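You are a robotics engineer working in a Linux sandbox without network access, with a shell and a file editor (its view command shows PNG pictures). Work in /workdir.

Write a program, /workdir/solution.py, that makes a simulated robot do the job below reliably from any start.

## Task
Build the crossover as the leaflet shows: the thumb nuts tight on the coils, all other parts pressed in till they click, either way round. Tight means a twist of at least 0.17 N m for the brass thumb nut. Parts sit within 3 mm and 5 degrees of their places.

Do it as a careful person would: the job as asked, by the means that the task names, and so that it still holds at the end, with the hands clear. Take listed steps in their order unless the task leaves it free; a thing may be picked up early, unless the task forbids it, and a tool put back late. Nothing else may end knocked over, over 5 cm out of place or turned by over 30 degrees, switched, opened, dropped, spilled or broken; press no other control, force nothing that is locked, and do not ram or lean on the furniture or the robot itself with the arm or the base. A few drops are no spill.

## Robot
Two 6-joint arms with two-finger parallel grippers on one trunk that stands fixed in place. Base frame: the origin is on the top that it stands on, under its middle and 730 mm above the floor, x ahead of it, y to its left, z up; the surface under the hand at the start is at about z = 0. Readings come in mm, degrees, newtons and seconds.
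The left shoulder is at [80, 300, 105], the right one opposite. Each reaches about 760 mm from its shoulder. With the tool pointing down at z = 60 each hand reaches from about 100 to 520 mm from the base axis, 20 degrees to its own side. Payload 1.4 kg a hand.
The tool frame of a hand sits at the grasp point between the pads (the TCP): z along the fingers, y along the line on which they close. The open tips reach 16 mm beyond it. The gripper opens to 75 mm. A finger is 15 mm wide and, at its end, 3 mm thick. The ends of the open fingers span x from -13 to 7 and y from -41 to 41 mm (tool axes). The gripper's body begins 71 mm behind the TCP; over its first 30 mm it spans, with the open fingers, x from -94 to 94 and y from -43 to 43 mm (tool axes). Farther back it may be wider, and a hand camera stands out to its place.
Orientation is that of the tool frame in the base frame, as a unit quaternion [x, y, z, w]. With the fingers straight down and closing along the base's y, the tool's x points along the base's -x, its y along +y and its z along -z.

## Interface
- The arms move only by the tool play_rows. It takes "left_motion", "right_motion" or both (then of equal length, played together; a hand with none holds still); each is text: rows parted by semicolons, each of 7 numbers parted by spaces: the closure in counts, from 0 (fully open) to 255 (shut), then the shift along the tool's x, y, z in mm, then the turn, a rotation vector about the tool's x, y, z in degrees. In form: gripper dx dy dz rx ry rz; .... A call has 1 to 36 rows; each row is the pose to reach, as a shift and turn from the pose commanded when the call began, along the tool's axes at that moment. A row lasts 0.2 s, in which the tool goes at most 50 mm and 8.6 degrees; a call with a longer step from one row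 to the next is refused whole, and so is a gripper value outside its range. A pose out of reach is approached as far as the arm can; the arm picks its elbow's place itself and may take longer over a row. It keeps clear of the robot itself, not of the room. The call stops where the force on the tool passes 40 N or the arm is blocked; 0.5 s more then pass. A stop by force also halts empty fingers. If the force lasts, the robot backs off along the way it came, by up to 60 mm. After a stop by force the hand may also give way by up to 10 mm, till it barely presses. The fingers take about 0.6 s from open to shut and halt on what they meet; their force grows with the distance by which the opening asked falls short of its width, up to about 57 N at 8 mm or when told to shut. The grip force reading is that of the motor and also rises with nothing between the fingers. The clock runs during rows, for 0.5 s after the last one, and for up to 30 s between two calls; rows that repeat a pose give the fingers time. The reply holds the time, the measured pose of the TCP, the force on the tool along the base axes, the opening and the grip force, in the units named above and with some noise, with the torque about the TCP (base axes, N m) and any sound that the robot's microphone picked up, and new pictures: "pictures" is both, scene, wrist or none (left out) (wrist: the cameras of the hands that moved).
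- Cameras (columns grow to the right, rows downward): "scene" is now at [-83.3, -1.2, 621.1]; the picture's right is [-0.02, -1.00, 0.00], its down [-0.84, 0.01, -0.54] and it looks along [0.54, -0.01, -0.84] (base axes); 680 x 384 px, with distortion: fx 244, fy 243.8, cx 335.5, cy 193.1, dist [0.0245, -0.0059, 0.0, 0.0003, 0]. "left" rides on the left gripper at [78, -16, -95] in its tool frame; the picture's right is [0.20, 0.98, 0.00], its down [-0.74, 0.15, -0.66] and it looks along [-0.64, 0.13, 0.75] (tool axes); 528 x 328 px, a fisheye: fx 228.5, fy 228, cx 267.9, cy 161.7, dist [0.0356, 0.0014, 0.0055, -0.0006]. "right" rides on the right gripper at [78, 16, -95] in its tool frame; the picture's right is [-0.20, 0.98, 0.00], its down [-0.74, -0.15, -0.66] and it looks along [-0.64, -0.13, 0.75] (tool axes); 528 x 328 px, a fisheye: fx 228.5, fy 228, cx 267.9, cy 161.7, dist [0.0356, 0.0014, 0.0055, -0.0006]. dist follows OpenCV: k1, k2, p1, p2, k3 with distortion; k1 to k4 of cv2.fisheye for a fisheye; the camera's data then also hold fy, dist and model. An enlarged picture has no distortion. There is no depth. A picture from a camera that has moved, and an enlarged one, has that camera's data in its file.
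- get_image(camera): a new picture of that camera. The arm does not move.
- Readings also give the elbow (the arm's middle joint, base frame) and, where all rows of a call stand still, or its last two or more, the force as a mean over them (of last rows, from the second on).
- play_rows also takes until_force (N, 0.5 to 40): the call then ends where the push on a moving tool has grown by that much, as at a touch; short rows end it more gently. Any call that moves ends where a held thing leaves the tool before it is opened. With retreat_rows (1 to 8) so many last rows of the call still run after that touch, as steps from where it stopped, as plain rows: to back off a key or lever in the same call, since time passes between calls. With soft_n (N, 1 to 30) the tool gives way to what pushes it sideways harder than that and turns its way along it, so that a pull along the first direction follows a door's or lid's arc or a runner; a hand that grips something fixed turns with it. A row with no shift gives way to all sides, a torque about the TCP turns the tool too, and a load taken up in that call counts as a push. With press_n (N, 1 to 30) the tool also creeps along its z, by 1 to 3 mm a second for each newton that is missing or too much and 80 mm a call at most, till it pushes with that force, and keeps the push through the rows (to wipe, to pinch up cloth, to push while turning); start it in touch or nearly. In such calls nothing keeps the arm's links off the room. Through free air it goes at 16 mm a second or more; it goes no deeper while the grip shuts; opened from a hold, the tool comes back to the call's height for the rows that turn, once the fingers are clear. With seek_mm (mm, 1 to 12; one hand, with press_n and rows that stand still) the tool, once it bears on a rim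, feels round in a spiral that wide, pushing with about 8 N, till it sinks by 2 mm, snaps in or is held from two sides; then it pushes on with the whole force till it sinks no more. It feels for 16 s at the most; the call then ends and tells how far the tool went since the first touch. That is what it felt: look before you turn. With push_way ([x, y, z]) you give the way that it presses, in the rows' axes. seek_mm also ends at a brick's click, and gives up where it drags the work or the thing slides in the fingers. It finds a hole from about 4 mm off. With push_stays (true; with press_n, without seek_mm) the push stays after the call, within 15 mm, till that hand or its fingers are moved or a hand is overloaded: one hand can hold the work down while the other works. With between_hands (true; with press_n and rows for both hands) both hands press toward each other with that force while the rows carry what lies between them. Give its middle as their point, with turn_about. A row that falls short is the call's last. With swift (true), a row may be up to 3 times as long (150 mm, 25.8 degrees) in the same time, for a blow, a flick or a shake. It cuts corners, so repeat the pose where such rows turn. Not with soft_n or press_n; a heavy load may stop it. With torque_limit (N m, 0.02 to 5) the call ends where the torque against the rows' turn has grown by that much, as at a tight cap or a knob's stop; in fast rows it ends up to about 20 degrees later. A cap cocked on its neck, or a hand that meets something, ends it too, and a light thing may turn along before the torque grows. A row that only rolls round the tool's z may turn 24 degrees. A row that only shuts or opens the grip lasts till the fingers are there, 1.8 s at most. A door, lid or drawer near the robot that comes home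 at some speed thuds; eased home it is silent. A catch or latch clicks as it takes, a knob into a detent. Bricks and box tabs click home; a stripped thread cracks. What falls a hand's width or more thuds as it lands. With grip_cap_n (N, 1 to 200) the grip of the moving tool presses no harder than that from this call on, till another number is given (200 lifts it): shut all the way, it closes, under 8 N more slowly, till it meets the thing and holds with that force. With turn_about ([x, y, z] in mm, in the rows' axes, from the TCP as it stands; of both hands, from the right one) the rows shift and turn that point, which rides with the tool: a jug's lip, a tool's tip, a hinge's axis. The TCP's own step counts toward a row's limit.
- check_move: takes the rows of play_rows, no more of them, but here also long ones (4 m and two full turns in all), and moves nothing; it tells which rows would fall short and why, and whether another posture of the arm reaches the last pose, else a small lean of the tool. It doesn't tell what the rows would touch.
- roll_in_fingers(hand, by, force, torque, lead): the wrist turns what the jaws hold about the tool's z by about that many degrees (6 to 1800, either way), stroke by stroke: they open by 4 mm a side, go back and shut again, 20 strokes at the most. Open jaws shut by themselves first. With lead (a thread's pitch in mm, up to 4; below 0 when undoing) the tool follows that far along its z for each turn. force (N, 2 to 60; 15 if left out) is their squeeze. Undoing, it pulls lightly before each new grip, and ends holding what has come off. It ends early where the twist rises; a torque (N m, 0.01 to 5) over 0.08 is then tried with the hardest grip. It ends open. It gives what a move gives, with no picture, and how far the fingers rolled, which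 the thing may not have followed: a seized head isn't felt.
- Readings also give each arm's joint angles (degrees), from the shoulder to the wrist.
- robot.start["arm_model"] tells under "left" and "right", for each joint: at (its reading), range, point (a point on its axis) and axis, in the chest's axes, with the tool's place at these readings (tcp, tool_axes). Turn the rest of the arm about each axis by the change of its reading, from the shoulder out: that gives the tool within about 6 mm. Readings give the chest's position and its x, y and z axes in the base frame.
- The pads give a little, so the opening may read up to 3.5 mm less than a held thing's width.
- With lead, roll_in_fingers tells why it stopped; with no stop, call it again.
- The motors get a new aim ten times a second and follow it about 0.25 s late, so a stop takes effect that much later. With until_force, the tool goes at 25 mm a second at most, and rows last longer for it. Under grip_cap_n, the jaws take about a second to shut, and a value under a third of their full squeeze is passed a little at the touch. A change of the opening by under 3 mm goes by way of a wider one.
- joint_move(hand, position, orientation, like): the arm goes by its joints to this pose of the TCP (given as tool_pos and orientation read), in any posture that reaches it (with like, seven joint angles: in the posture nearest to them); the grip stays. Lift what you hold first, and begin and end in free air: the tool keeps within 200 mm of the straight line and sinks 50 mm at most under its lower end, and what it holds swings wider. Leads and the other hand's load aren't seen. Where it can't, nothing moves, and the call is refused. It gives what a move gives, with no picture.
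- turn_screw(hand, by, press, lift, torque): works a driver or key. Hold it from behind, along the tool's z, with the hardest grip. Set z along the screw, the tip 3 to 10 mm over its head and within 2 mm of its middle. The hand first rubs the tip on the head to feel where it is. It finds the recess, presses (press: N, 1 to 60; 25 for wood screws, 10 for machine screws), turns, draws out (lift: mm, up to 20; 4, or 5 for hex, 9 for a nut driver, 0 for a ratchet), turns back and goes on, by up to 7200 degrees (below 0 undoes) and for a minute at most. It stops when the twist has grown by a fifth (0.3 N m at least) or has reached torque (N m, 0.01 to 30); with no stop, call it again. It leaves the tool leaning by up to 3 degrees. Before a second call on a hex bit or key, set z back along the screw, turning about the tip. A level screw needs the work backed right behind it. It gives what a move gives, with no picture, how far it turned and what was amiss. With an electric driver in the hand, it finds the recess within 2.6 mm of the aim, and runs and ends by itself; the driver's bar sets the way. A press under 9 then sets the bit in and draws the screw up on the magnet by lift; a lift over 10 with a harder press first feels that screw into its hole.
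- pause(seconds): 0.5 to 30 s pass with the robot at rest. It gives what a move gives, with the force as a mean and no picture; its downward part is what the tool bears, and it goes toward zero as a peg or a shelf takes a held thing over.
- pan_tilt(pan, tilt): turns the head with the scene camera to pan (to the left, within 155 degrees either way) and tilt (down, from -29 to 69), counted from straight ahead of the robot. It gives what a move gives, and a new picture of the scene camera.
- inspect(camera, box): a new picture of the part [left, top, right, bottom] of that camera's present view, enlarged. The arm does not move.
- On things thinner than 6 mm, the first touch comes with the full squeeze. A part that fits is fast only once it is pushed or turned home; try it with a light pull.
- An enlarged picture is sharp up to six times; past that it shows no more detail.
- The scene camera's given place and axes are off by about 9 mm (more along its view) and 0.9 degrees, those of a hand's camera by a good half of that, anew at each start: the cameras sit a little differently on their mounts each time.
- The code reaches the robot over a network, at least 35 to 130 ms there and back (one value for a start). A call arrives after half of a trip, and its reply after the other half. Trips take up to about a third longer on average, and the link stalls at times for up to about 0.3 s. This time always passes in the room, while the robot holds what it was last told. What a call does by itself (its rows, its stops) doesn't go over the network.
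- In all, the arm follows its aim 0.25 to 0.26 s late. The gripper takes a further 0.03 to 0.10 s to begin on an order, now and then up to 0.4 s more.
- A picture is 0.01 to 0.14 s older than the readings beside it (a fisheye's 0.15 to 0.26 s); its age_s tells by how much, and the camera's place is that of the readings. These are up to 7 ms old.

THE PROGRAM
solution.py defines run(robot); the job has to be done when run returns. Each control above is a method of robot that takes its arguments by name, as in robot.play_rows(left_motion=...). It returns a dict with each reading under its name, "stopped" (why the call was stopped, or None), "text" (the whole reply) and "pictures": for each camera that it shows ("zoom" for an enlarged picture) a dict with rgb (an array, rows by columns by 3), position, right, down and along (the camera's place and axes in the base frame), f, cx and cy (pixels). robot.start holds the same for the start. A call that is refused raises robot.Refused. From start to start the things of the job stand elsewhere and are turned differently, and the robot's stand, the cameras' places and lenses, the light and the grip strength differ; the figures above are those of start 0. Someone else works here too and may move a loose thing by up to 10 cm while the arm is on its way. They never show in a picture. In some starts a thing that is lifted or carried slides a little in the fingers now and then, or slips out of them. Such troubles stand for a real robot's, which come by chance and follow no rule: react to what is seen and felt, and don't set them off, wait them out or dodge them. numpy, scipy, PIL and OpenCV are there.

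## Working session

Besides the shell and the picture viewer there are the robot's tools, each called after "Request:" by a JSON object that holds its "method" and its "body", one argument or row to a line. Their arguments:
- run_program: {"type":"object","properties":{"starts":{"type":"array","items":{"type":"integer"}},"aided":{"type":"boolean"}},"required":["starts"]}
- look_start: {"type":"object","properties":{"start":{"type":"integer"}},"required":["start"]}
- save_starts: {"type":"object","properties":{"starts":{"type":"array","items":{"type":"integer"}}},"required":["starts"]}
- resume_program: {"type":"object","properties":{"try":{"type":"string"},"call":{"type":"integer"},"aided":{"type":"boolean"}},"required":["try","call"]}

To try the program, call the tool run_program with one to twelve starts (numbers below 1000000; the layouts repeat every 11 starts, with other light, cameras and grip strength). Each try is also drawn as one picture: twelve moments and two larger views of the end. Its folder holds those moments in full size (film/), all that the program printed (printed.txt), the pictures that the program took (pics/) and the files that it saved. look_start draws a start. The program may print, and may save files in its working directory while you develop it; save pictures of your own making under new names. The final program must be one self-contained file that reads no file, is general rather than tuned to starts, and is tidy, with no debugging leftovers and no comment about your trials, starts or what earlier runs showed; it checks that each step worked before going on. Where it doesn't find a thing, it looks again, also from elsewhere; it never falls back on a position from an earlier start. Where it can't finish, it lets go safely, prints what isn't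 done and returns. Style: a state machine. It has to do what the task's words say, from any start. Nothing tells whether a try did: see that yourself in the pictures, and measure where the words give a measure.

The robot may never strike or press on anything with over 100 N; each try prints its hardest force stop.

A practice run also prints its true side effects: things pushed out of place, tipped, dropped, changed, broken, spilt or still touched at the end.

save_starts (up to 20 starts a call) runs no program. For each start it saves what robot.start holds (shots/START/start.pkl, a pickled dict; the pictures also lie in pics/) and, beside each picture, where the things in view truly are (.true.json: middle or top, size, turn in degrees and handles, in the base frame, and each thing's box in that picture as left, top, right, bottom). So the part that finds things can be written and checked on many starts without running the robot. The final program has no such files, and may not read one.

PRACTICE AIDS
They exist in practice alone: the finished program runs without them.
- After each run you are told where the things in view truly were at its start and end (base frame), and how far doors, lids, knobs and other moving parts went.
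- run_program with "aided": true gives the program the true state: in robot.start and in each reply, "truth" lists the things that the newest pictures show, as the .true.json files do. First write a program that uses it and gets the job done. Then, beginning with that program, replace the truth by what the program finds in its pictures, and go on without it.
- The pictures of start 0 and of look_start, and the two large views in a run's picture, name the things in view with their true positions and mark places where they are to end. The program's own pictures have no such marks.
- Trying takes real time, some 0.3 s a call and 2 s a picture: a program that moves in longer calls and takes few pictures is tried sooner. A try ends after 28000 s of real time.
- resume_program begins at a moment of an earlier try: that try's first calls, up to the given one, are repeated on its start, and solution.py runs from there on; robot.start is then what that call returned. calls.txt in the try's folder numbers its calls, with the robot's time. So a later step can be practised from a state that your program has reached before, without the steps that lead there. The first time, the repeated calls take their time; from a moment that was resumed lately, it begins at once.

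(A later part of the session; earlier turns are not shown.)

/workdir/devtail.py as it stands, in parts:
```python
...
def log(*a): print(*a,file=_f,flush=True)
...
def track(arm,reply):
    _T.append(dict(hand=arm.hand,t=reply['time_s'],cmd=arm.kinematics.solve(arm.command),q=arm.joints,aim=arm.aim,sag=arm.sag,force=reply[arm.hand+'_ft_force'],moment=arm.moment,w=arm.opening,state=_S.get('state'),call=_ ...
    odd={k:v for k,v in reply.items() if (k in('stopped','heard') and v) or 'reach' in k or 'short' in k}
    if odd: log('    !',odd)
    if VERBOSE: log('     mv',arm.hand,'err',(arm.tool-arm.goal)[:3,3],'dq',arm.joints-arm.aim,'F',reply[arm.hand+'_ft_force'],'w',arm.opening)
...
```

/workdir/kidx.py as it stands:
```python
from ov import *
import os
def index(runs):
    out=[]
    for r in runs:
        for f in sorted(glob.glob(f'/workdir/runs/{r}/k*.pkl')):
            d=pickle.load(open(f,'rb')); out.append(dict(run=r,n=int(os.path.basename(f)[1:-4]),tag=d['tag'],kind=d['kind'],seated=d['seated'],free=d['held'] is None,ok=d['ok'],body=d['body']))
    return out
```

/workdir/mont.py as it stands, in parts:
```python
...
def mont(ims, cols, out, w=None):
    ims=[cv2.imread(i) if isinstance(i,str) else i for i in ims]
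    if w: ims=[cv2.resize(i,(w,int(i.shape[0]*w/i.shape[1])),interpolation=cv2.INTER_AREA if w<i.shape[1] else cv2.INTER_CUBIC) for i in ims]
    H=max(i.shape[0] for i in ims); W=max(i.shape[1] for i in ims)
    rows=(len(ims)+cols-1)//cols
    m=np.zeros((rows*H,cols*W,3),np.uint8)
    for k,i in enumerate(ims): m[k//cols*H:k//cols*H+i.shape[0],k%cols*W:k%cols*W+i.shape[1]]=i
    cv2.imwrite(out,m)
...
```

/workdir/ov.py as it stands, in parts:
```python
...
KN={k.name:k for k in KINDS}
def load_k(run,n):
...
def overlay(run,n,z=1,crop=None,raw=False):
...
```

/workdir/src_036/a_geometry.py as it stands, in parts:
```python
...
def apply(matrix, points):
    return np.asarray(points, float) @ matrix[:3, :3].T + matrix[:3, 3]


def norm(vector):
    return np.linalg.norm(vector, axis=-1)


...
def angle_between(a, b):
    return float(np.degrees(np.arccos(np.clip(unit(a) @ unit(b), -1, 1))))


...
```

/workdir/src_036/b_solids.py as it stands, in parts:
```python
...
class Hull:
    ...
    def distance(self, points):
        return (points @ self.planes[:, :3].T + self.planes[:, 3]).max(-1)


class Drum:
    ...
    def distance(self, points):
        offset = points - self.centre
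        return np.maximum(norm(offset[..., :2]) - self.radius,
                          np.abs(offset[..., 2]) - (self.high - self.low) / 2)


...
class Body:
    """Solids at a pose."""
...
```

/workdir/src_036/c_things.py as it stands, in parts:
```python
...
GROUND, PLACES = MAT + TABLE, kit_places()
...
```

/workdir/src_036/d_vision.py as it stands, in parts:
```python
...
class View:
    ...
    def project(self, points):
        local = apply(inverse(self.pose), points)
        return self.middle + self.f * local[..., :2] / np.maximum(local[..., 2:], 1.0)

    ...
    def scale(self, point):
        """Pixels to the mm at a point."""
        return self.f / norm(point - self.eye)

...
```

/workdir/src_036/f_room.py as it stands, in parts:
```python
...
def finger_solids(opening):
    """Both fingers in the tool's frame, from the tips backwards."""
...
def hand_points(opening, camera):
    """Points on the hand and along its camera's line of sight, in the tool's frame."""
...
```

```bash
cd /workdir && python summ.py 036; grep -n -B26 -A22 "TROUBLE" runs/036_start204/log.txt | grep -v "^[0-9]*-\[" | sed -e 's/  */ /g' | cut -c1-150
```

```text
036_start204 twist [('0.44', '0.1'), ('0.38', '-0.5'), ('0.35', '-0.4')] snaps 9 misses 3 slid 0 turned 0 regrasp 6
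    reg [0.63, 0.69, 0.72, 0.73] near [0.4, 0.47, 0.5, 0.65] down [1.01, 1.03, 1.03] verify (0.72, 3.0) heard [] ['TROUBLE the blue capacitor does not show where it should']   verify yellow capacitor 0.84 3.0  #199
036_start205 twist [('0.34', '-0.5'), ('0.41', '0.1'), ('0.37', '-0.3')] snaps 9 misses 6 slid 0 turned 1 regrasp 4
    reg [0.52, 0.53, 0.65, 0.66] near [0.6, 0.6, 0.61, 0.64] down [1.41, 1.54, 2.4] verify (0.77, 2.9) heard [] ['TROUBLE the fingers are 0 mm apart on a part 25 mm wide']   verify yellow capacitor 0.86 2.9  #180
036_start207 twist [('0.33', '-0.4'), ('0.41', '-0.2'), ('0.41', '-0.5')] snaps 9 misses 8 slid 0 turned 8 regrasp 4
    reg [0.59, 0.69, 0.7, 0.71] near [0.6, 0.62, 0.63, 0.64] down [1.15, 1.19, 2.71] verify (0.66, 3.4) heard [] []   verify yellow capacitor 0.83 3.0  #196
036_start208 twist [('0.44', '0.4'), ('0.38', '0.6'), ('0.47', '-0.2')] snaps 9 misses 2 slid 2 turned 2 regrasp 4
    reg [0.65, 0.69, 0.71, 0.73] near [0.52, 0.55, 0.58, 0.58] down [1.04, 1.76, 2.29] verify (0.75, 3.3) heard ["! {'stopped': 'stopped in row 10 (left hand): the held thing left the tool; the commanded pose is now the measured one'}", "! {'stopped': 'stopped in row 4 (left hand): the held thing left the tool; the commanded pose is now the measured one'}"] ['TROUBLE the left arm was stopped: stopped in row 10 (left hand): the held thing left the tool; the commanded pose is now the measured one', 'TROUBLE the left arm was stopped: stopped in row 4 (left hand): the held thing left the tool; the commanded pose is now the measured one', "TROUBLE the resistor can't be fitted the way it lies in the fingers"]   verify yellow capacitor 0.86 3.3  #183
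793- plan blue capacitor [ 213. -329. -2. -0. 0. -0.] right 29.0 44.0 [ 209. -331. 9. 6. -22. 30.] cost 3.8 True [-37. 47. 20. 0. 0. 0.]
795- travel right share 0.08 spare 2.6 #169
796- size cue blue capacitor [ 1.84 0.88 -2.2 ]
797- seen 0.86 0.9 [-0.9 1.71 -1.21] tilt 0.2
798- plan blue capacitor [ 212. -327. -3. -0. 0. -0.] right 29.0 44.0 [ 209. -329. 7. 6. -22. 30.] cost 4.2 True [-37. 47. 20. 0. 0. 0.]
800- down [-0.56 0.06 0.99]
801- near ['0.83/49', '0.83/49', '0.58/-0'] moved [-0.88 0.02 -0.3 ] turned [-0.58 8.44 0.24] #170
802- held [1.52 0.79 0.01] [ 0.01 0.03 -0. ]
804- facing 1.2691853231381736
805- travel right share 0.08 spare 2.0
807- register 0.79 1440 [-1.71 -0.26 -0.56 -0.18 -0.05 0.44] #171
808- near ['0.49/0', '0.50/1', '0.50/3'] moved [-0.07 0.28 -0.69] turned [-0.37 3.59 0.15] #172
809- held [-0.26 -0.04 0.53] [-0.07 -0.01 0. ]
810- offset [-3.59 -4.76] height 18.7
811- register 0.72 1016 [ 1.97 -0.37 0.35 0.32 -0.01 -0.23] #173
812- near ['0.45/-6', '0.45/-6', '0.47/-1'] moved [ 1.32 -0.08 -1.35] turned [-0.21 3.51 0.08] #174
813- held [ 0.24 0.04 -0.27] [-0.08 -0.05 0. ]
814- offset [ 2.05 -0.99] height 12.5
816- entered -5.3 aim [0. 0.] offset [-0.45 2.38] False
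817- register 0.73 1107 [-0.01 -0.1 1.86 0.32 -0.03 -0.14] #175
818- near ['0.40/-11', '0.40/-10', '0.39/-11'] moved [ 0.23 -0.02 -0.55] turned [-0.26 3.97 0.11] #176
819:TROUBLE the blue capacitor does not show where it should
821- travel right share 0.08 spare 19.4
823- travel right share 0 spare 51.7
824- overview 0.73 [ 0.02 0.76 0.6 -0.48 -0.18 -0.26]
825- found 2 of 2 [('yellow capacitor', [87.0, -320.0, 11.0]), ('blue capacitor', [127.0, -153.0, 9.0])] #177
828- plan blue capacitor [ 127. -153. 9. -0. -0. 45.] right 29.0 44.0 [ 127. -155. 25. 6. 6. -90.] cost 2.7 True [-37. 47. 20. 0. 0. 0.]
830- travel right share 0 spare 10.2 #178
831- size cue blue capacitor [-0.02 -0.09 -0.23]
832- seen 0.9 0.98 [-1.84 1.18 -0.04] tilt 0.3
833- plan blue capacitor [ 125. -152. 9. -0. 0. 45.] right 29.0 44.0 [ 125. -154. 25. 6. 6. -90.] cost 2.7 True [-37. 47. 20. 0. 0. 0.]
835- down [0.17 0.18 0.93]
836- near ['0.83/56', '0.83/56', '0.81/55'] moved [-1.34 0.02 0.83] turned [ 0.33 -2.75 0.04] #179
837- held [ 0.11 -0.69 -0.03] [ 0.09 -0.01 0. ]
839- facing 0.9874767888271949
840- travel right share 0.08 spare 2.0
```

```bash
cd /workdir && export OMP_NUM_THREADS=1 && python crops.py 4 400 036_start204 170 170o 172 172o 174 174o 176 176o; sed -n '/^def visible_edges/,/^def search_pose/p' src/d_vision.py; sed -n '/def overexposed/,/def light_on_mat/p' src/d_vision.py
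```

```text
def visible_edges(view, body, others, spacing):
    eye = apply(inverse(body.pose), view.eye)
    segments = np.concatenate([solid.outline(eye) for solid in body.solids])
    along = segments[:, 1] - segments[:, 0]
    ends = view.project(apply(body.pose, segments))
    lengths = np.minimum(norm(ends[:, 1] - ends[:, 0]), 2000)
    total = np.cumsum(lengths)
    marks = np.arange(spacing / 2, total[-1], spacing)
    index = np.searchsorted(total, marks)
    points = segments[index, 1] - along[index] * ((total[index] - marks) / lengths[index])[:, None]
    pixels = view.project(apply(body.pose, points))
    seen = view.inside(pixels, 4)
    points, pixels, index = points[seen], pixels[seen], index[seen]
    tangent = unit(view.project(apply(body.pose, points + 0.1 * unit(along[index]))) - pixels)
    normals = np.c_[tangent[:, 1], -tangent[:, 0]]
    rays = view.rays(np.vstack([pixels - 0.25 * normals, pixels + 0.25 * normals]))
    depth, owner, material, facing = (a.reshape(2, len(points), *a.shape[1:])
                                      for a in cast([body, *others], view.eye, rays))
    distance = norm(points - eye)
    slack = 0.3 + distance / view.f
    visible = (((owner == 0) & (np.abs(depth - distance) < 4 * slack)).any(0)
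               & (depth > distance - 4 * slack).all(0) & (material >= 0).all(0))
    crease = ((facing[0] * facing[1]).sum(1) < 0.8) & (material[0] != MATERIALS.index("finger"))
    keep = visible & ((material[0] != material[1]) | crease)
    shade = view.colours_of(material[:, keep], pixels[keep])
    glaring = view.glare(pixels[keep]) * (facing[:, keep, 2] > 0.9) * (owner[:, keep] == 0)
    shade += glaring[..., None] * (SHADES[material[:, keep], 2] - shade)
    shade[..., 0] += 0.45 * (facing[:, keep, 2] - 1)
    steps = shade[1] - shade[0]
    doubt = np.where(METALS[material[:, keep]].any(0), 0.6, 0.3)
    hues, lights = steps[:, 1:], steps[:, :1] + doubt[:, None] * (-1, 1)
    mirrored = (material[:, keep] == MATERIALS.index("steel")).any(0) & (owner[:, keep] != 0).any(0)
    sure = np.hypot(norm(hues) * ~mirrored, np.clip(0, *lights.T)) > 0.2
    return Edges(points[keep], pixels[keep], normals[keep], hues, lights, sure)


def edge_strength(change, edges):
    """How well changes of colour match the expected steps."""
    light, hue = change[..., 0], change[..., 1:]
    expected = np.clip(1.4 * light, edges.lights[:, :1], edges.lights[:, 1:])
    size = np.sqrt((edges.hues ** 2).sum(1)[:, None] + expected ** 2) + 1e-6
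    match = np.maximum((hue @ edges.hues[:, :, None])[..., 0] + light * expected, 0) / size
    return match * match * match / (np.einsum("...i,...i", change, change) + 1e-9) / np.maximum(size, 0.6)


def edge_profiles(view, edges, step, count=12):
    """Edge strength at offsets along each edge's normal."""
    offsets = step * np.arange(-count - 1, count + 2)
    line = view.sample(edges.pixels[:, None] + offsets[:, None] * edges.normals[:, None], 0.3 + 0.5 * step)
    return offsets[1:-1], edge_strength(line[:, 2:] - line[:, :-2], edges)


def best_shift(view, edges, reach, step):
    """The shift of the whole outline in the picture that meets most edges, and how well."""
    grid = step * np.arange(-int(reach / step), int(reach / step) + 1)
    shifts = np.stack(np.meshgrid(grid, grid), -1).reshape(-1, 2)
    moved = edges.pixels[:, None] + shifts
    across = step * edges.normals[:, None]
    blur = 0.3 + 0.5 * step
    change = view.sample(moved + across, blur) - view.sample(moved - across, blur)
    merit = (np.minimum(edge_strength(change, edges), 0.5) - 0.12).sum(0)
    return shifts[merit.argmax()], merit.max()


def information(shift_spread, turn_spread, axes=np.eye(3), about=np.zeros(3)):
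    """Weight matrix of a pose known to these spreads along and about the axes, at a point off its origin."""
    local = np.block([[axes.T, axes.T @ np.radians(np.cross(np.eye(3), about)).T], [np.zeros((3, 3)), axes.T]])
    local /= np.r_[np.ones(3) * shift_spread, np.ones(3) * turn_spread][:, None]
    return local.T @ local


@dataclass
class Fit:
    pose: np.ndarray
    support: float
    evidence: float


def fit_pose(view, body, others, prior, steps, spacing=5.0, expected=None):
    """Move the body until its edges lie on those of the picture.

    prior weighs the departure from the expected pose, by default the first one.
    steps are the pixel sizes of the search, from coarse to fine.
    """
    now = body.pose
    expected = now if expected is None else expected
    result = Fit(now, 0.0, 0.0)
    for step in steps:
        edges = visible_edges(view, Body(body.solids, now), others, spacing)
        if len(edges.points) < 12:
            return Fit(now, 0.0, 0.0)
        offsets, strength = edge_profiles(view, edges, step)
        peak = (strength[:, 1:-1] >= strength[:, :-2]) & (strength[:, 1:-1] > strength[:, 2:])
        curve = np.minimum(strength[:, :-2] - 2 * strength[:, 1:-1] + strength[:, 2:], -1e-6)
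        places = offsets[1:-1] + step * np.clip((strength[:, :-2] - strength[:, 2:]) / (2 * curve), -0.5, 0.5)
        merit = peak * np.minimum(strength[:, 1:-1], 0.6) ** 2
        for spread in step * np.array([5, 4, 3, 2.2, 1.6, 1.2]):
            points, pivot = apply(now, edges.points), now[:3, 3]
            pixels = view.project(points)
            gaps = places - ((pixels - edges.pixels) * edges.normals).sum(1)[:, None]
            share = merit * np.exp(-0.5 * (gaps / spread) ** 2)
            share /= share.sum(1, keepdims=True) + 0.006
            trust = share.sum(1)
            local = apply(inverse(view.pose), points)
            gradient = np.c_[edges.normals, -(edges.normals * local[:, :2]).sum(1) / local[:, 2]]
            gradient = (gradient * view.f / local[:, 2:]) @ view.pose[:3, :3].T
            jacobian = np.c_[gradient, np.radians(np.cross(points - pivot, gradient))]
            scale = min(1.0, 60 / len(points)) / (0.5 * spread) ** 2
            weight = scale * (jacobian.T * trust) @ jacobian
            pull = scale * jacobian.T @ (share * gaps).sum(1) + prior @ difference(expected, now, pivot)
            now = nudge(now, np.linalg.solve(weight + prior, pull), pivot)
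        counts = np.where(edges.sure, 1, 0.1 + 0.4 * trust)
        result = Fit(now, trust @ counts / max(counts.sum(), 10), (trust - 0.5) @ np.where(edges.sure, 1, 0.6) * spacing)
    return result


def fit_part(view, kind, start, others, prior, steps, spacing):
    """Fit a part; a round one is kept from spinning, which would not show."""
    if kind.round:
        prior = prior + information(np.inf, (np.inf, np.inf, 0.01), start[:3, :3])
    return fit_pose(view, Body(kind.solids, start), others, prior, steps, spacing)


def search_pose(view, guesses, solids, others, reach, step, spacing=9.0):
    def overexposed(self, pixels):
        columns, rows = pixels.round().astype(int).T
        return self.rgb[rows, columns].max(-1) > 247

    def colours_of(self, materials, pixels):
        """The colours that materials should have at these pixels."""
        colours = COLOURS[materials]
        for material, backdrop in self.backdrops.items():
            columns, rows = (pixels * backdrop.shape[1::-1] / self.size).astype(int).T
            colours = np.where((materials == material)[..., None], backdrop[rows, columns], colours)
        return colours

    def glare(self, pixels):
        """How much level faces glare at these pixels, from 0 to 1, judged by how the wood pales."""
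        wood = MATERIALS.index("wood")
        _, plain, glaring = SHADES[wood, :, 1]
        return np.clip((plain - self.colours_of(np.full(len(pixels), wood), pixels)[:, 1]) / (plain - glaring), 0, 1)

    def light_on_mat(self, bodies):
```

View /workdir/v/m.png

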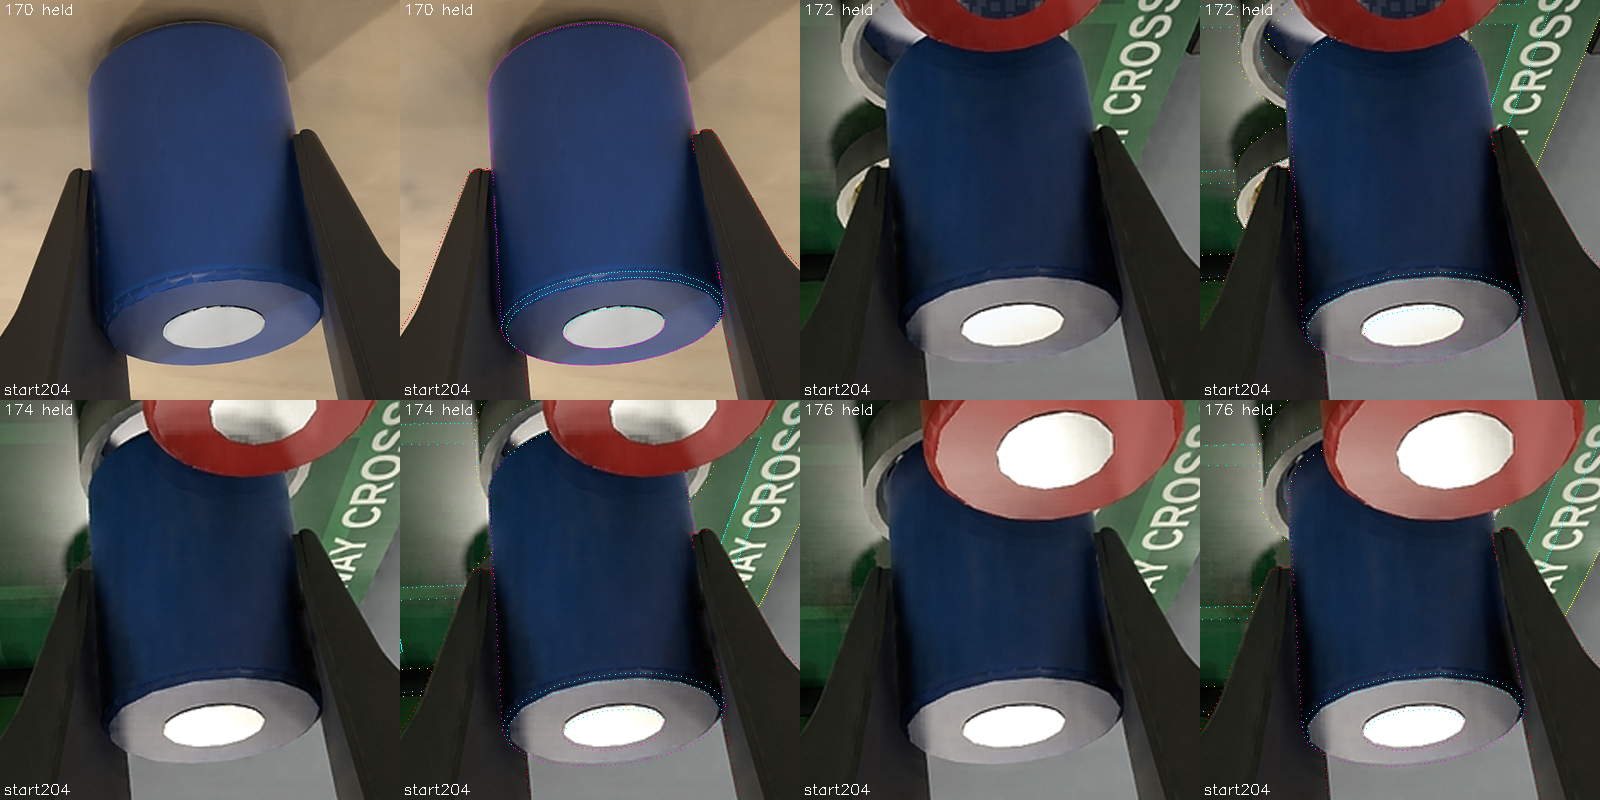

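```bash
cd /workdir && grep -h -B1 "TROUBLE.*does not show where" runs/0[23]*/log.txt | grep near | cut -c1-60; grep -n -B22 -A14 "TROUBLE" runs/036_start205/log.txt | grep -v "^[0-9]*-\[" | sed -e 's/  */ /g' | cut -c1-170; echo; grep -n "MISS\|plan \|entered\|depth\|TURNED\|nudged\|pressed\|home\|thumb" runs/036_start207/log.txt | sed -e 's/  */ /g' | cut -c1-140 | grep -B3 -A3 "MISS\|TURNED" | head -90
```

```text
  near ['0.29/2', '0.29/2', '0.39/13'] moved [ 1.43 -0.92  0
  near ['0.09/-48', '0.12/-47', '0.08/-41'] moved [-2.47  6.
  near ['0.12/-50', '0.14/-42', '0.16/-40'] moved [-0.49 -0.
  near ['0.40/-11', '0.40/-10', '0.39/-11'] moved [ 0.23 -0.
338- stroke 1.16 twist 0.03 at [ 3.14 1.45 -1.56] 23.4
339- snug 1 0.0
340- snug 29 0.0
341- snug 30 0.02
342- stroke 0.53 twist 0.02 at [ 2.86 1.53 -2.39] 24.0
343- snug 1 0.03
344- ! {'stopped': 'stopped in row 22 (left hand): the torque grew by the amount asked; the commanded pose is now the measured one'}
345- snug 23 0.23
346- snug 24 0.41
347- register 0.89 2369 [-1.41 -0.82 -1.01 -0.03 0.19 -0.16] #80
348- near ['0.71/30', '0.71/30', '0.73/35'] moved [ 0.72 -0.22 2.16] turned [ 0.27 2.14 -0.02] #81
349- nut above 0.1
352- plan thumb nut [ 210. 257. -13. -180. 0. -0.] left 25 40.0 [206. 264. -3. -16. -27. -59.] cost 25.8 False [-126. 100. 3. 34. 126. -96.]
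354- travel left share 0.08 spare 2.0 #82
355- size cue thumb nut [ 0.86 -1.02 -1.14]
356- seen 0.83 0.75 [-0.08 4.37 -0.56] tilt 180.0
357- plan thumb nut [210. 261. -14. 180. -0. 0.] left 25 40.0 [206. 268. -4. -16. -27. -59.] cost 26.1 False [-126. 100. 3. 34. 126. -96.]
359- down [-1.54 -0.98 -1.38]
360:TROUBLE the fingers are 0 mm apart on a part 25 mm wide
363- travel left share 0 spare 44.8
364- overview 0.77 [ 2.81 0.46 -2.66 0.36 0.25 -0.04]
365- found 10 of 10 [('yellow capacitor', [120.0, -131.0, 11.0]), ('blue capacitor', [35.0, -329.0, 9.0]), ('red capacitor', [194.0, -337.0, -5.0]), ('black capacitor', [
368- plan thumb nut [ 270. 251. -13. -180. 0. -0.] left 25 40.0 [262. 251. -3. 0. -30. -0.] cost 26.0 False [-126. 100. 3. 80. 80. -62.]
370- travel left share 0 spare 23.5 #84
371- size cue thumb nut [ 0.91 0.08 -0.85]
372- seen 0.85 0.89 [-3.23 1.77 -0.39] tilt 180.0
373- plan thumb nut [ 267. 253. -13. -180. -0. -0.] left 25 40.0 [259. 255. -4. -4. -30. -15.] cost 26.3 False [-126. 100. 3. 71. 92. -71.]

268: plan thumb nut [ 31. 277. -2. 0. 0. 0.] left 25 40.0 [ 31. 277. 14. 0. 0. 0.] cost 0.6 True [40. 8. 36. 0. 0. 0.]
286: entered 0.3 aim [0. 0.] offset [ 2.01 -2.98] False
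290: depth -2.4 -0.6 offset [ 2.43 -2.96] 0.27
292: MISS [ 2.22 -3.34]
294: entered -0.8 aim [0. 0.] offset [ 1.29 -2.41] False
298: depth -0.9 0.0 offset [ 1.61 -1.92] 0
300: MISS [ 1.61 -1.92]
302: entered -5.3 aim [0. 0.] offset [-0.5 -0.24] False
306: depth 5.5 6.0 offset [-0.75 -0.01] 0
311: home [-0.45 0.28 -0.37 0.05 -0.03 0. ]
--
445: thumb 12 [ 0.23 0.76 -2.07] True
449: plan resistor [134. 32. -3. -0. -0. 80.] left 48 63.0 [130. 33. 15. -1. -15. -10.] cost 4.4 True [ -40. -105. 8. 0. 0. 0.]
454: plan resistor [132. 32. -4. -0. -0. 80.] left 48 63.0 [127. 33. 14. -1. -15. -10.] cost 4.6 True [ -40. -105. 8. 0. 0. 0.]
457: near ['0.70/26', '0.70/26', '0.76/31'] moved [-1.31 0.12 2.2 ] turned [0.77 7.41 0.19] TURNED #101
464: near ['0.84/57', '0.84/57', '0.84/67'] moved [-1.73 0.49 2.77] turned [ 0.21 -6.89 0.06] TURNED #103
480: entered 0.6 aim [0. 0.] offset [ 1.46 -1.84] False
484: depth -3.6 -1.6 offset [ 1.76 -2.26] 0.5
486: MISS [ 2.14 -4.05]
489: entered -5.0 aim [0. 0.] offset [-0.04 0.04] True
492:[thumb] t=766 real=1284 call=418
493: thumb 12 [ 0.68 -0.93 1.12] True
--
575: thumb 12 [ 0.04 0.06 -2.08] True
579: plan fuse [ 124. -152. -0. -0. -0. 88.] right 10 25.0 [ 124. -156. 15. 12. -12. 88.] cost 2.7 True [ 48. -112. 11. 0. 0. 90.]
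585: plan fuse [ 123. -150. 0. -0. -0. 88.] right 10 25.0 [ 123. -154. 16. 11. -12. 87.] cost 2.8 True [ 48. -112. 11. 0. 0. 90.]
599: near ['0.68/11', '0.68/11', '0.64/10'] moved [ 2.18 0.42 -3.37] turned [-0.08 -3.95 -0. ] TURNED #130
608: entered 3.3 aim [0. 0.] offset [-1.31 0.84] False
612: depth -6.0 -5.0 offset [-1.01 1.47] 0.46
614: MISS [-0.1 6.59]
616: entered -1.4 aim [0. 0.] offset [ 0.51 -0.41] False
620: depth 3.0 2.2 offset [ 0.65 -0.77] 0
621: nudged -3.6 False
625: depth 2.9 2.4 offset [ 0.67 -0.56] 0
627: MISS [ 0.67 -0.56]
629: entered -1.0 aim [0. 0.5] offset [1.38 0.99] False
633: depth 1.1 2.3 offset [0.57 1.24] 0
634: nudged -3.8 False
636: near ['0.63/6', '0.64/7', '0.71/10'] moved [ 3.06 0.71 -4.7 ] turned [-0.72 -4.31 0.02] TURNED #142
638: depth 0.4 1.8 offset [0.45 2.29] 0
640: MISS [0.45 2.29]
642: entered -1.8 aim [-0.25 0. ] offset [0.36 1.14] False
644: near ['0.68/10', '0.69/10', '0.70/11'] moved [ 2.04 0.37 -2.74] turned [-0.96 6.47 -0.09] TURNED #144
646: depth 3.7 4.1 offset [-0.07 -0.78] 0
648: pressed 2.7 offset [-0.58 -0.34] False
651: near ['0.55/-5', '0.55/-4', '0.75/21'] moved [-1.09 -0.19 -5.14] turned [-3.37 12.6 -1.48] TURNED #146
652: home [ -0. 0.03 2.75 -12.66 2.99 1.77]
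657: entered -3.9 aim [0. 0.] offset [-1.28 -0.56] False
659: near ['0.68/5', '0.68/3', '0.66/9'] moved [ 0.23 0.43 -0.56] turned [ 3.62 -7.35 -0.03] TURNED #150
661: depth -0.1 0.3 offset [-0.3 2.43] 0.5
663: MISS [-0.42 1.87]
665: entered -0.3 aim [ 0. -0.25] offset [-0.23 2.25] False
669: depth -0.3 1.1 offset [-0.32 2.07] 0
671: MISS [-0.32 2.07]
673: entered -1.6 aim [ 0. -0.25] offset [0.24 1.43] False
675: near ['0.69/18', '0.69/18', '0.70/16'] moved [ 1.07 0.17 -1.66] turned [0.82 3.13 1.21] TURNED #154
677: depth 1.3 2.5 offset [0.09 1.24] 0
679: nudged -5.9 True
682:[thumb] t=969 real=1648 call=549
```

```bash
cd /workdir && export OMP_NUM_THREADS=1 && sed -n 45,125p src/c_things.py; python - <<'EOF'
from kidx import *
ims=[]
for n in (127,129,131,133,135,145):
    d=load_k('036_start207',n); v=d['view']; c=v.project(np.array([48,-112,8.])); r=40*v.scale(np.array([48,-112,8.]))
    for raw in (True,):
        im=overlay('036_start207',n,2,None,raw); im=cv2.getRectSubPix(im,(int(4*r),int(4*r)),(float(2*c[0]),float(2*c[1]))); im=cv2.resize(im,(520,520)); cv2.putText(im,str(n)+d['tag'],(3,20),0,.6,(255,0,255),2); ims.append(im)
mont(ims,3,'/workdir/v/m.png')
EOF
```

```text
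COILS = {"large coil": (29, 30), "medium coil": (24, 26), "small coil": (19, 22)}
RINGS = {"yellow": (-37, 95), "blue": (-37, 47), "red": (-37, 3), "black": (-37, -36)}
CANS = {"yellow": (17, 45), "blue": (14.5, 40), "red": (12, 35), "black": (10.5, 30)}
CLIPS = [(-40, -72), (-40, -105)]
TERMINALS = [(0, 139), (0, -139)]
FUSE_HOLDER = (48, -112)
STUD_END, RING_HEIGHT, WALL_HEIGHT = 11.0, 8.0, 6.0


def board_solids():
    solids = [box("board", BOARD_SIZE, -1.6, 0), box("wood", BOARD_SIZE, MAT_TOP, -1.6)]
    solids += [box("trace", (4.8, 240), 0, 0.03, (x, 0)) for x in (1.7, -68.2)]
    solids += [Drum("steel", 2.7, 0, 0.8, (72 * a, 147 * b)) for a in (-1, 1) for b in (-1, 1)]
    for name, (x, y) in STUDS.items():
        radius, height = COILS[name]
        solids += [Drum("brass", 3.1, height, height + STUD_END, (x, y)),
                   Drum("board", 3.0, 0, height, (x, y)),
                   Drum("white", radius + 1.5, 0, 0.06, (x - 0.25, y), radius - 0.2),
                   box("trace", (36, 4.8), 0, 0.03, (21, y))]
    for colour, (x, y) in RINGS.items():
        radius = CANS[colour][0] + 0.35
        solids += [Drum("white", radius + 4, 0, RING_HEIGHT, (x, y), radius),
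                   Drum(colour, radius, 0, 0.1, (x, y)), box("trace", (70, 4.8), 0, 0.03, (-33, y))]
    for (x, y), side in itertools.product(CLIPS, (-1, 1)):
        solids += [box("brass", (30, 2.4), 0, WALL_HEIGHT, (x, y + 7.65 * side)),
                   box("brass", (2.4, 8), 0, WALL_HEIGHT, (x + 25.6 * side, y))]
    sockets = [(*at, 36.9, 16.9) for at in TERMINALS] + [(*FUSE_HOLDER, 10.9, 28.9)]
    for (x, y, length, width), side in itertools.product(sockets, (-1, 1)):
        solids += [box("black", (length + 4, 2), 0, WALL_HEIGHT, (x, y + side * (width / 2 + 1))),
                   box("black", (2, width), 0, WALL_HEIGHT, (x + side * (length / 2 + 1), y))]
    return solids


def mat_solids():
    """The mat on its panel, with the cradle that holds the board."""
    length, width = np.array(MAT_SIZE) / 2

    def outline(inset, heights):
        corner = [(20 * np.cos(a) - 20 - inset, 20 * np.sin(a) - 20 - inset) for a in np.radians([0, 45, 90])]
        return [(a * (length + x), b * (width + y), z)
                for x, y in corner for a in (-1, 1) for b in (-1, 1) for z in heights]

    solids = [Hull("mat", outline(1.5, (MAT_TOP - 1, MAT_TOP))), Hull("wood", outline(0, (TABLE_TOP, MAT_TOP - 0.5)))]
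    for side in (-1, 1):
        solids += [box("black", (6, 124), MAT_TOP, MAT_TOP + 8, (84 * side, 0)),
                   box("black", (64, 6), MAT_TOP, MAT_TOP + 8, (0, 159 * side))]
    return solids


def table_solids():
    """The table over a dark floor."""
    right, left = TABLE_SIDES
    return [box("wood", (1200, left - right), TABLE_TOP - 20, TABLE_TOP, (100, (left + right) / 2)),
            box("black", (20000, 20000), -760, -750)]


def leaflet_solids():
    """A slanted card with its props. Its frame lies in the middle of its foot."""
    return [Hull("white", [(x, y, z) for y in (-211, 211) for x, z in ((0, 0), (0, 8), (146, 264), (146, 0))])]


def coil_solids(radius, height):
    top = height / 2
    return [Drum("white", radius, top - 1.5, top, bore=3.5), Drum("white", radius, -top, 1.5 - top, bore=3.5),
            Drum("copper", radius - 1.4, 1.5 - top, top - 1.5), Drum("bore", 3.5, 0.1 - top, top - 0.1)]


def nut_solids():
    return [Drum("brass", 12.15, -1.4, 9.1, bore=3.3), Drum("brass", 6.3, -6.8, -1.4),
            Drum("brass", 8.85, -9.5, -6.8, bore=3.3), Drum("bore", 3.3, -9.4, 9.0)]


def can_solids(colour, radius, height):
    top = height / 2
    return [barrel(colour, radius + 0.35, -top, top - 0.35, 0.55), Drum("steel", 0.47 * radius, top + 0.1, top + 0.2)]


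def resistor_solids():
    return [box("white", (38.6, 12), -8.5, 8.5, bevel=1.1),
            *(box("steel", (4.7, 12), -8.5, 8.5, (x, 0), 1.0) for x in (-21.65, 21.65))]
```

View /workdir/v/m.png

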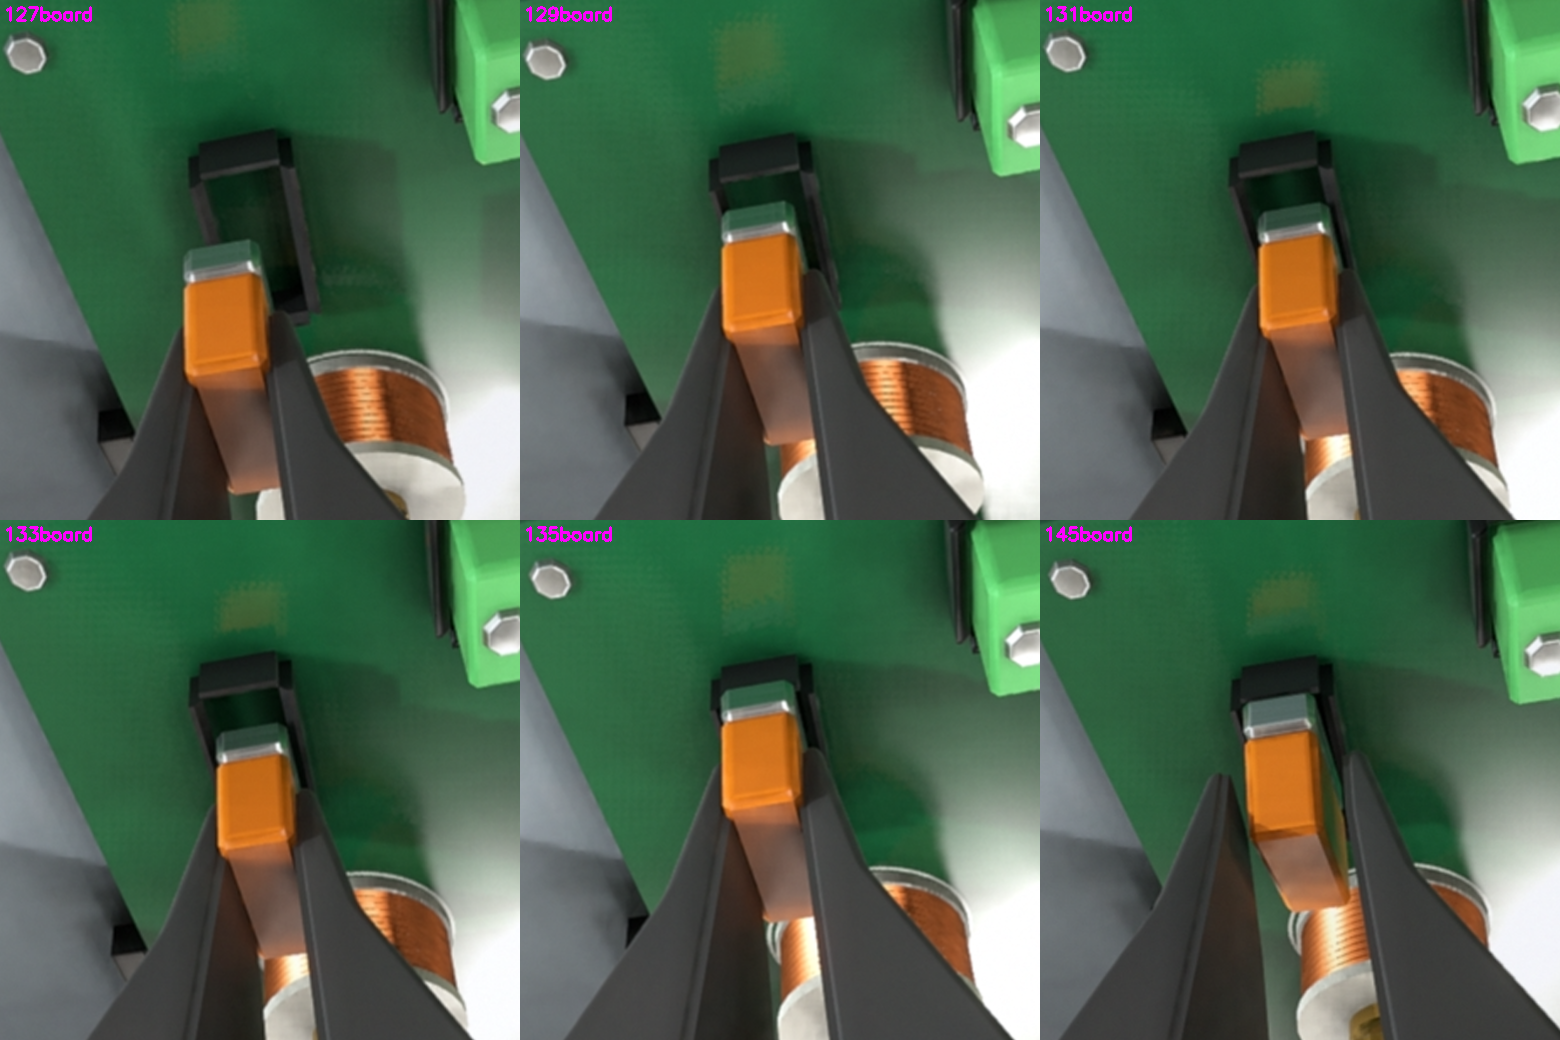

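```bash
cd /workdir && export OMP_NUM_THREADS=1 && cat > theel.py <<'EOF'
from kidx import *
for run in sys.argv[2:]:
    print(run)
    L=open(f'/workdir/runs/{run}/log.txt').read().splitlines()
    for e in index([run]):
        if e['tag']=='held' and e['kind']==sys.argv[1]:
            d=load_k(run,e['n']); T=d['tool']
            if norm(T[:2,3])>160 or T[2,3]>60: continue
            pts=apply(T,hand_points(round(d['arm'][2]),tuple(d['arm'][1][:3,3].round())))
            dense=np.vstack([apply(T,(lambda P:(np.random.default_rng(0).dirichlet(np.ones(len(P))*.08,3000)@P))(s.points)) for s in finger_solids(d['arm'][2])])
            ds=[(round(float(b.distance(dense).min()),1),n) for b,(n,p) in zip(d['P'],d['parts']) if norm(p[:2,3]-T[:2,3])<90 and norm(p[:2,3]-d['body'][:2,3])>8]
            B=d['body']
            print(e['n'],'tool',T[:3,3].round(1),'pitch',round(np.degrees(np.arcsin(T[2,0]))),'x dir',T[:2,0].round(1),'part',B[:3,3].round(1),'tilt',round(angle_between(B[:3,2],Z),1),sorted(ds)[:2],'board',round(float(d['fixed'][0].distance(dense).min()),1))
EOF
python theel.py fuse 036_start207 035_start202 033_start39 035_start203
```

```text
036_start207
128 tool [  52.  -117.5   44.2] pitch -15 x dir [-0. -1.] part [  51.5 -115.1   32.5] tilt 0.7 [(21.2, 'thumb nut'), (22.6, 'small coil')] board 21.9
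130 tool [  49.  -117.1   35.8] pitch -15 x dir [-0. -1.] part [  48.4 -116.2   26. ] tilt 4.1 [(18.2, 'thumb nut'), (19.0, 'small coil')] board 13.4
132 tool [  47.  -112.1   32.9] pitch -11 x dir [-0. -1.] part [  46.3 -112.7   24.2] tilt 0.3 [(12.3, 'thumb nut'), (14.1, 'small coil')] board 10.8
134 tool [  47.1 -111.9   32.4] pitch -12 x dir [ 0. -1.] part [  46.5 -112.8   24.1] tilt 1.1 [(12.1, 'thumb nut'), (13.8, 'small coil')] board 10.1
136 tool [  47.9 -119.    31. ] pitch -11 x dir [ 0. -1.] part [  47.9 -116.5   18.5] tilt 0.6 [(16.3, 'thumb nut'), (18.0, 'small coil')] board 8.8
138 tool [  48.1 -118.7   30.8] pitch -11 x dir [-0. -1.] part [  47.9 -116.5   18.6] tilt 0.3 [(16.1, 'thumb nut'), (17.7, 'small coil')] board 8.6
140 tool [  47.9 -117.    30.9] pitch -11 x dir [ 0. -1.] part [  47.9 -114.6   18.5] tilt 0.4 [(14.8, 'thumb nut'), (16.6, 'small coil')] board 8.7
142 tool [  48.1 -116.8   30.7] pitch -11 x dir [ 0. -1.] part [  48.  -113.7   18.3] tilt 4.5 [(14.6, 'thumb nut'), (16.4, 'small coil')] board 8.5
144 tool [  47.4 -116.6   30. ] pitch -7 x dir [-0. -1.] part [  47.5 -114.6   16.4] tilt 6.2 [(12.4, 'thumb nut'), (15.1, 'small coil')] board 7.8
146 tool [  47.7 -118.9   31.1] pitch -13 x dir [ 0. -1.] part [  48.1 -111.4   13.2] tilt 13.0 [(17.2, 'thumb nut'), (17.6, 'terminal block')] board 8.5
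148 tool [  47.2 -119.7   33.7] pitch -13 x dir [-0. -1.] part [  47.8 -112.    14.4] tilt 13.1 [(18.4, 'thumb nut'), (19.6, 'small coil')] board 11.3
150 tool [  45.9 -122.6   32. ] pitch -26 x dir [-0.  -0.9] part [  46.8 -112.5   17.6] tilt 8.1 [(17.6, 'terminal block'), (24.1, 'small coil')] board 9.0
152 tool [  47.5 -119.3   32.2] pitch -19 x dir [-0.  -0.9] part [  47.3 -111.8   17.2] tilt 0.8 [(20.2, 'small coil'), (20.4, 'terminal block')] board 9.6
154 tool [  47.5 -119.4   31.6] pitch -19 x dir [-0.  -0.9] part [  47.9 -110.6   14.7] tilt 2.6 [(20.1, 'small coil'), (20.1, 'terminal block')] board 9.0
035_start202
118 tool [ 119.4 -103.    16. ] pitch -15 x dir [-0.7 -0.6] part [ 122.2 -100.3    0.3] tilt 0.1 [(24.8, 'black capacitor')] board 24.7
120 tool [  48.2 -118.7   44.4] pitch -15 x dir [-0. -1.] part [  47.9 -116.3   30.3] tilt 0.4 [(21.7, 'thumb nut'), (23.1, 'small coil')] board 22.1
122 tool [  47.1 -115.5   40.3] pitch -15 x dir [ 0. -1.] part [  46.9 -113.3   26.5] tilt 0.2 [(18.3, 'thumb nut'), (19.6, 'small coil')] board 17.9
124 tool [  47.8 -116.6   31.4] pitch -15 x dir [-0. -1.] part [  47.6 -114.1   17.8] tilt 4.3 [(16.6, 'thumb nut'), (17.3, 'small coil')] board 9.0
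126 tool [  47.9 -114.6   30.7] pitch -11 x dir [ 0. -1.] part [  47.8 -112.8   16.5] tilt 0.2 [(13.3, 'thumb nut'), (15.1, 'small coil')] board 8.6
128 tool [  47.8 -114.6   30.8] pitch -11 x dir [ 0. -1.] part [  47.7 -112.9   16.7] tilt 0.4 [(13.2, 'thumb nut'), (15.0, 'small coil')] board 8.7
130 tool [  47.8 -114.5   30.9] pitch -11 x dir [ 0. -1.] part [  47.7 -112.9   16.8] tilt 0.3 [(13.2, 'thumb nut'), (15.0, 'small coil')] board 8.7
132 tool [  47.8 -114.5   31.4] pitch -11 x dir [ 0. -1.] part [  47.7 -112.9   17.5] tilt 0.3 [(13.5, 'thumb nut'), (15.1, 'small coil')] board 9.3
134 tool [  47.8 -110.8   34.9] pitch -12 x dir [ 0. -1.] part [  47.5 -110.5   22.9] tilt 1.2 [(12.5, 'thumb nut'), (14.3, 'small coil')] board 12.7
136 tool [  47.7 -114.7   31.4] pitch -11 x dir [ 0. -1.] part [  47.7 -112.3   16.5] tilt 0.5 [(13.7, 'thumb nut'), (15.3, 'small coil')] board 9.2
033_start39
187 tool [  47.7 -117.6   48.1] pitch -7 x dir [ 0. -1.] part [  47.  -116.9   34.6] tilt 0.1 [(19.9, 'thumb nut'), (23.3, 'small coil')] board 26.0
189 tool [  49.6 -112.4   38.1] pitch -8 x dir [ 0. -1.] part [  49.  -112.    25.1] tilt 0.7 [(13.2, 'thumb nut'), (15.9, 'small coil')] board 15.9
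191 tool [  49.1 -112.5   35.8] pitch -8 x dir [-0. -1.] part [  48.6 -112.2   23.1] tilt 1.1 [(12.4, 'thumb nut'), (15.1, 'small coil')] board 13.6
193 tool [  48.1 -115.9   32.5] pitch -8 x dir [ 0. -1.] part [  47.8 -113.7   17.1] tilt 0.3 [(13.3, 'thumb nut'), (15.8, 'small coil')] board 10.3
195 tool [  47.9 -116.2   28.4] pitch -8 x dir [ 0. -1.] part [  47.6 -112.9   12.6] tilt 4.0 [(11.9, 'thumb nut'), (14.5, 'small coil')] board 6.3
035_start203
123 tool [  48.6 -116.5   49.8] pitch -15 x dir [ 0. -1.] part [  48.  -114.6   36.9] tilt 0.8 [(21.9, 'thumb nut'), (23.9, 'small coil')] board 27.4
125 tool [  48.2 -115.2   38.4] pitch -15 x dir [ 0. -1.] part [  47.3 -113.9   26.3] tilt 0.2 [(17.7, 'thumb nut'), (18.8, 'small coil')] board 16.1
127 tool [  48.2 -116.6   30.5] pitch -15 x dir [ 0. -1.] part [  47.5 -114.4   17.8] tilt 3.6 [(16.3, 'thumb nut'), (17.1, 'small coil')] board 8.2
```

```bash
cd /workdir && export OMP_NUM_THREADS=1 && sed -n '/def track/,/^def /p' devtail.py; sed -n '/def seated/,/^def /p' devtail.py | head -20; python - <<'EOF'
import pickle
t=pickle.load(open('runs/036_start207/track.pkl','rb')); print(len(t),t[500])
EOF
```

```text
def track(arm,reply):
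    _T.append(dict(hand=arm.hand,t=reply['time_s'],cmd=arm.kinematics.solve(arm.command),q=arm.joints,aim=arm.aim,sag=arm.sag,force=reply[arm.hand+'_ft_force'],moment=arm.moment,w=arm.opening,state=_S.get('state'),call=_S['calls'],tool=arm.tool,goal=arm.goal))
    odd={k:v for k,v in reply.items() if (k in('stopped','heard') and v) or 'reach' in k or 'short' in k}
    if odd: log('    !',odd)
    if VERBOSE: log('     mv',arm.hand,'err',(arm.tool-arm.goal)[:3,3],'dq',arm.joints-arm.aim,'F',reply[arm.hand+'_ft_force'],'w',arm.opening)
def keep(tag,view,body,others,ok):
def seated(job):
    if SEATED and job.held is not None:
        _S['seated']=True; h=job.held; r=job.arm.calibration.residual
        try: job.sight_place()
        except Trouble as e: log(e)
        log('  SEATED',job.part.kind.name,'held error',(job.arm.tool@h-job.arm.tool@job.held)[:3,3],'off',(job.arm.tool@job.held-job.move.target)[:2,3]); job.held=h; job.arm.calibration.residual=r; _S['seated']=False
class Spy:
    def __init__(s,robot): s._r=robot; s.start=robot.start; s.Refused=robot.Refused
    def __getattr__(s,name):
        def call(**k):
            r=getattr(s._r,name)(**k); _S['calls']+=1; _S['t']=r.get('time_s',_S['t'])
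            if r.get('truth'): _S['truth']=r['truth']
            return r
        return call
def run(robot):
562 {'hand': 'left', 't': 1108.6, 'cmd': array([34.54326737, 19.94001025, 97.45162308, 62.59726697, 89.42194667,
       80.94808538]), 'q': array([34.54403783, 20.07416327, 97.43956094, 62.73686858, 89.60979438,
       80.69755838]), 'aim': array([34.42566348, 19.63443903, 97.79481084, 62.37145292, 89.44949775,
       80.69234841]), 'sag': array([ 0.13370004,  0.22102349, -0.77602928,  0.49608693, -0.13745648,
        0.18338883]), 'force': [0.1, 0.4, -0.3], 'moment': array([-0.04, -0.06, -0.05]), 'w': 23.2, 'state': None, 'call': 629, 'tool': array([[-7.07371714e-01, -7.06841605e-01, -4.50957515e-04,
        -3.68501243e+01],
       [-7.06831301e-01,  7.07357646e-01,  5.88829038e-03,
         2.96370408e+00],
       [-3.84310037e-03,  4.48396095e-03, -9.99982562e-01,
         2.94704130e+01],
       [ 0.00000000e+00,  0.00000000e+00,  0.00000000e+00,
         1.00000000e+00]]), 'goal': array([[-7.06091012e-01, -7.08108112e-01,  4.28771227e-03,
        -3.66550139e+01],
       [-7.08116528e-01,  7.06095259e-01, -6.84571836e-04,
         3.11712375e+00],
       [-2.54278243e-03, -3.51956994e-03, -9.99990573e-01,
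         3.06244227e+01],
       [ 0.00000000e+00,  0.00000000e+00,  0.00000000e+00,
         1.00000000e+00]])}
```

```bash
cd /workdir && export OMP_NUM_THREADS=1 && cat > theel2.py <<'EOF'
from kidx import *
nut=Body(KN['thumb nut'].solids,PLACES[5].pose); coil=Body(KN['small coil'].solids,PLACES[2].pose)
rng=np.random.default_rng(0)
for f in sorted(glob.glob('/workdir/runs/03[2356]_start*/track.pkl')):
    T=[t for t in pickle.load(open(f,'rb')) if norm(t['tool'][:2,3]-(48,-112))<14 and t['tool'][2,3]<37 and 6<t['w']<12]
    if not T: continue
    P=np.vstack([(rng.dirichlet(np.ones(len(s.points))*.08,2000)@s.points) for s in finger_solids(9)])
    print(f.split('/')[-2],T[0]['hand'],T[0]['tool'][:2,0].round(),round(np.degrees(np.arcsin(T[0]['tool'][2,0]))),' '.join(f"({t['tool'][1,3]:.0f},{t['tool'][2,3]:.0f})d{nut.distance(apply(t['tool'],P)).min():.0f}F{t['force'][1]:.0f},{t['force'][2]:.0f}" for t in T if t['goal'][2,3]<t['tool'][2,3]+1)[:330])
EOF
python theel2.py
```

```text
032_start29 right [ 0. -1.] -7 (-115,25)d10F-2,6 (-115,27)d10F-2,-0
032_start30 right [ 0. -1.] -8 (-113,30)d10F-1,9 (-112,27)d9F-1,15 (-113,28)d9F-0,2
033_start39 right [-0. -1.] -8 (-113,34)d12F-0,10 (-116,33)d14F-1,7 (-116,30)d13F0,0
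033_start44 right [ 0. -1.] -3 (-112,30)d8F0,7 (-113,26)d7F1,16 (-113,28)d8F-4,1
035_start200 left [0. 1.] -23 (-108,32)d18F0,8 (-106,32)d16F-2,7 (-107,28)d15F3,-2
035_start201 right [ 0. -1.] -7 (-112,37)d12F-0,-0 (-113,25)d9F1,8 (-113,26)d9F-3,1
035_start202 right [ 0. -1.] -15 (-115,29)d15F2,8 (-114,30)d13F-2,7 (-114,32)d14F1,9 (-114,31)d13F0,8 (-114,32)d14F-2,6 (-111,35)d12F2,11 (-116,31)d14F1,8 (-115,30)d14F2,2
035_start203 right [ 0. -1.] -15 (-117,29)d16F1,9 (-114,37)d15F-2,-0 (-115,28)d13F-0,8 (-115,28)d12F1,5
036_start204 right [-0. -1.] -7 (-115,30)d12F-1,6 (-115,28)d11F-1,14 (-115,29)d12F-1,2
036_start205 right [-0. -1.] -7 (-115,31)d12F1,6 (-114,27)d9F-2,12 (-114,29)d10F0,0
036_start207 right [ 0. -1.] -15 (-113,36)d14F-0,-0 (-113,33)d13F1,0 (-112,31)d12F1,12 (-119,31)d16F-2,7 (-119,30)d16F0,14 (-119,36)d18F-1,-1 (-117,32)d15F1,9 (-117,29)d15F-0,15 (-116,31)d12F1,7 (-119,30)d17F2,17 (-119,32)d17F-0,2 (-119,34)d18F-1,0 (-124,30)d27F-1,8 (-119,33)d21F-0,9 (-120,32)d21F3,9 (-122,28)d23F0,15 (-121,30)d23F2,1
036_start208 right [-0. -1.] -7 (-113,28)d10F-1,8 (-113,24)d8F0,16 (-113,25)d8F1,3
```

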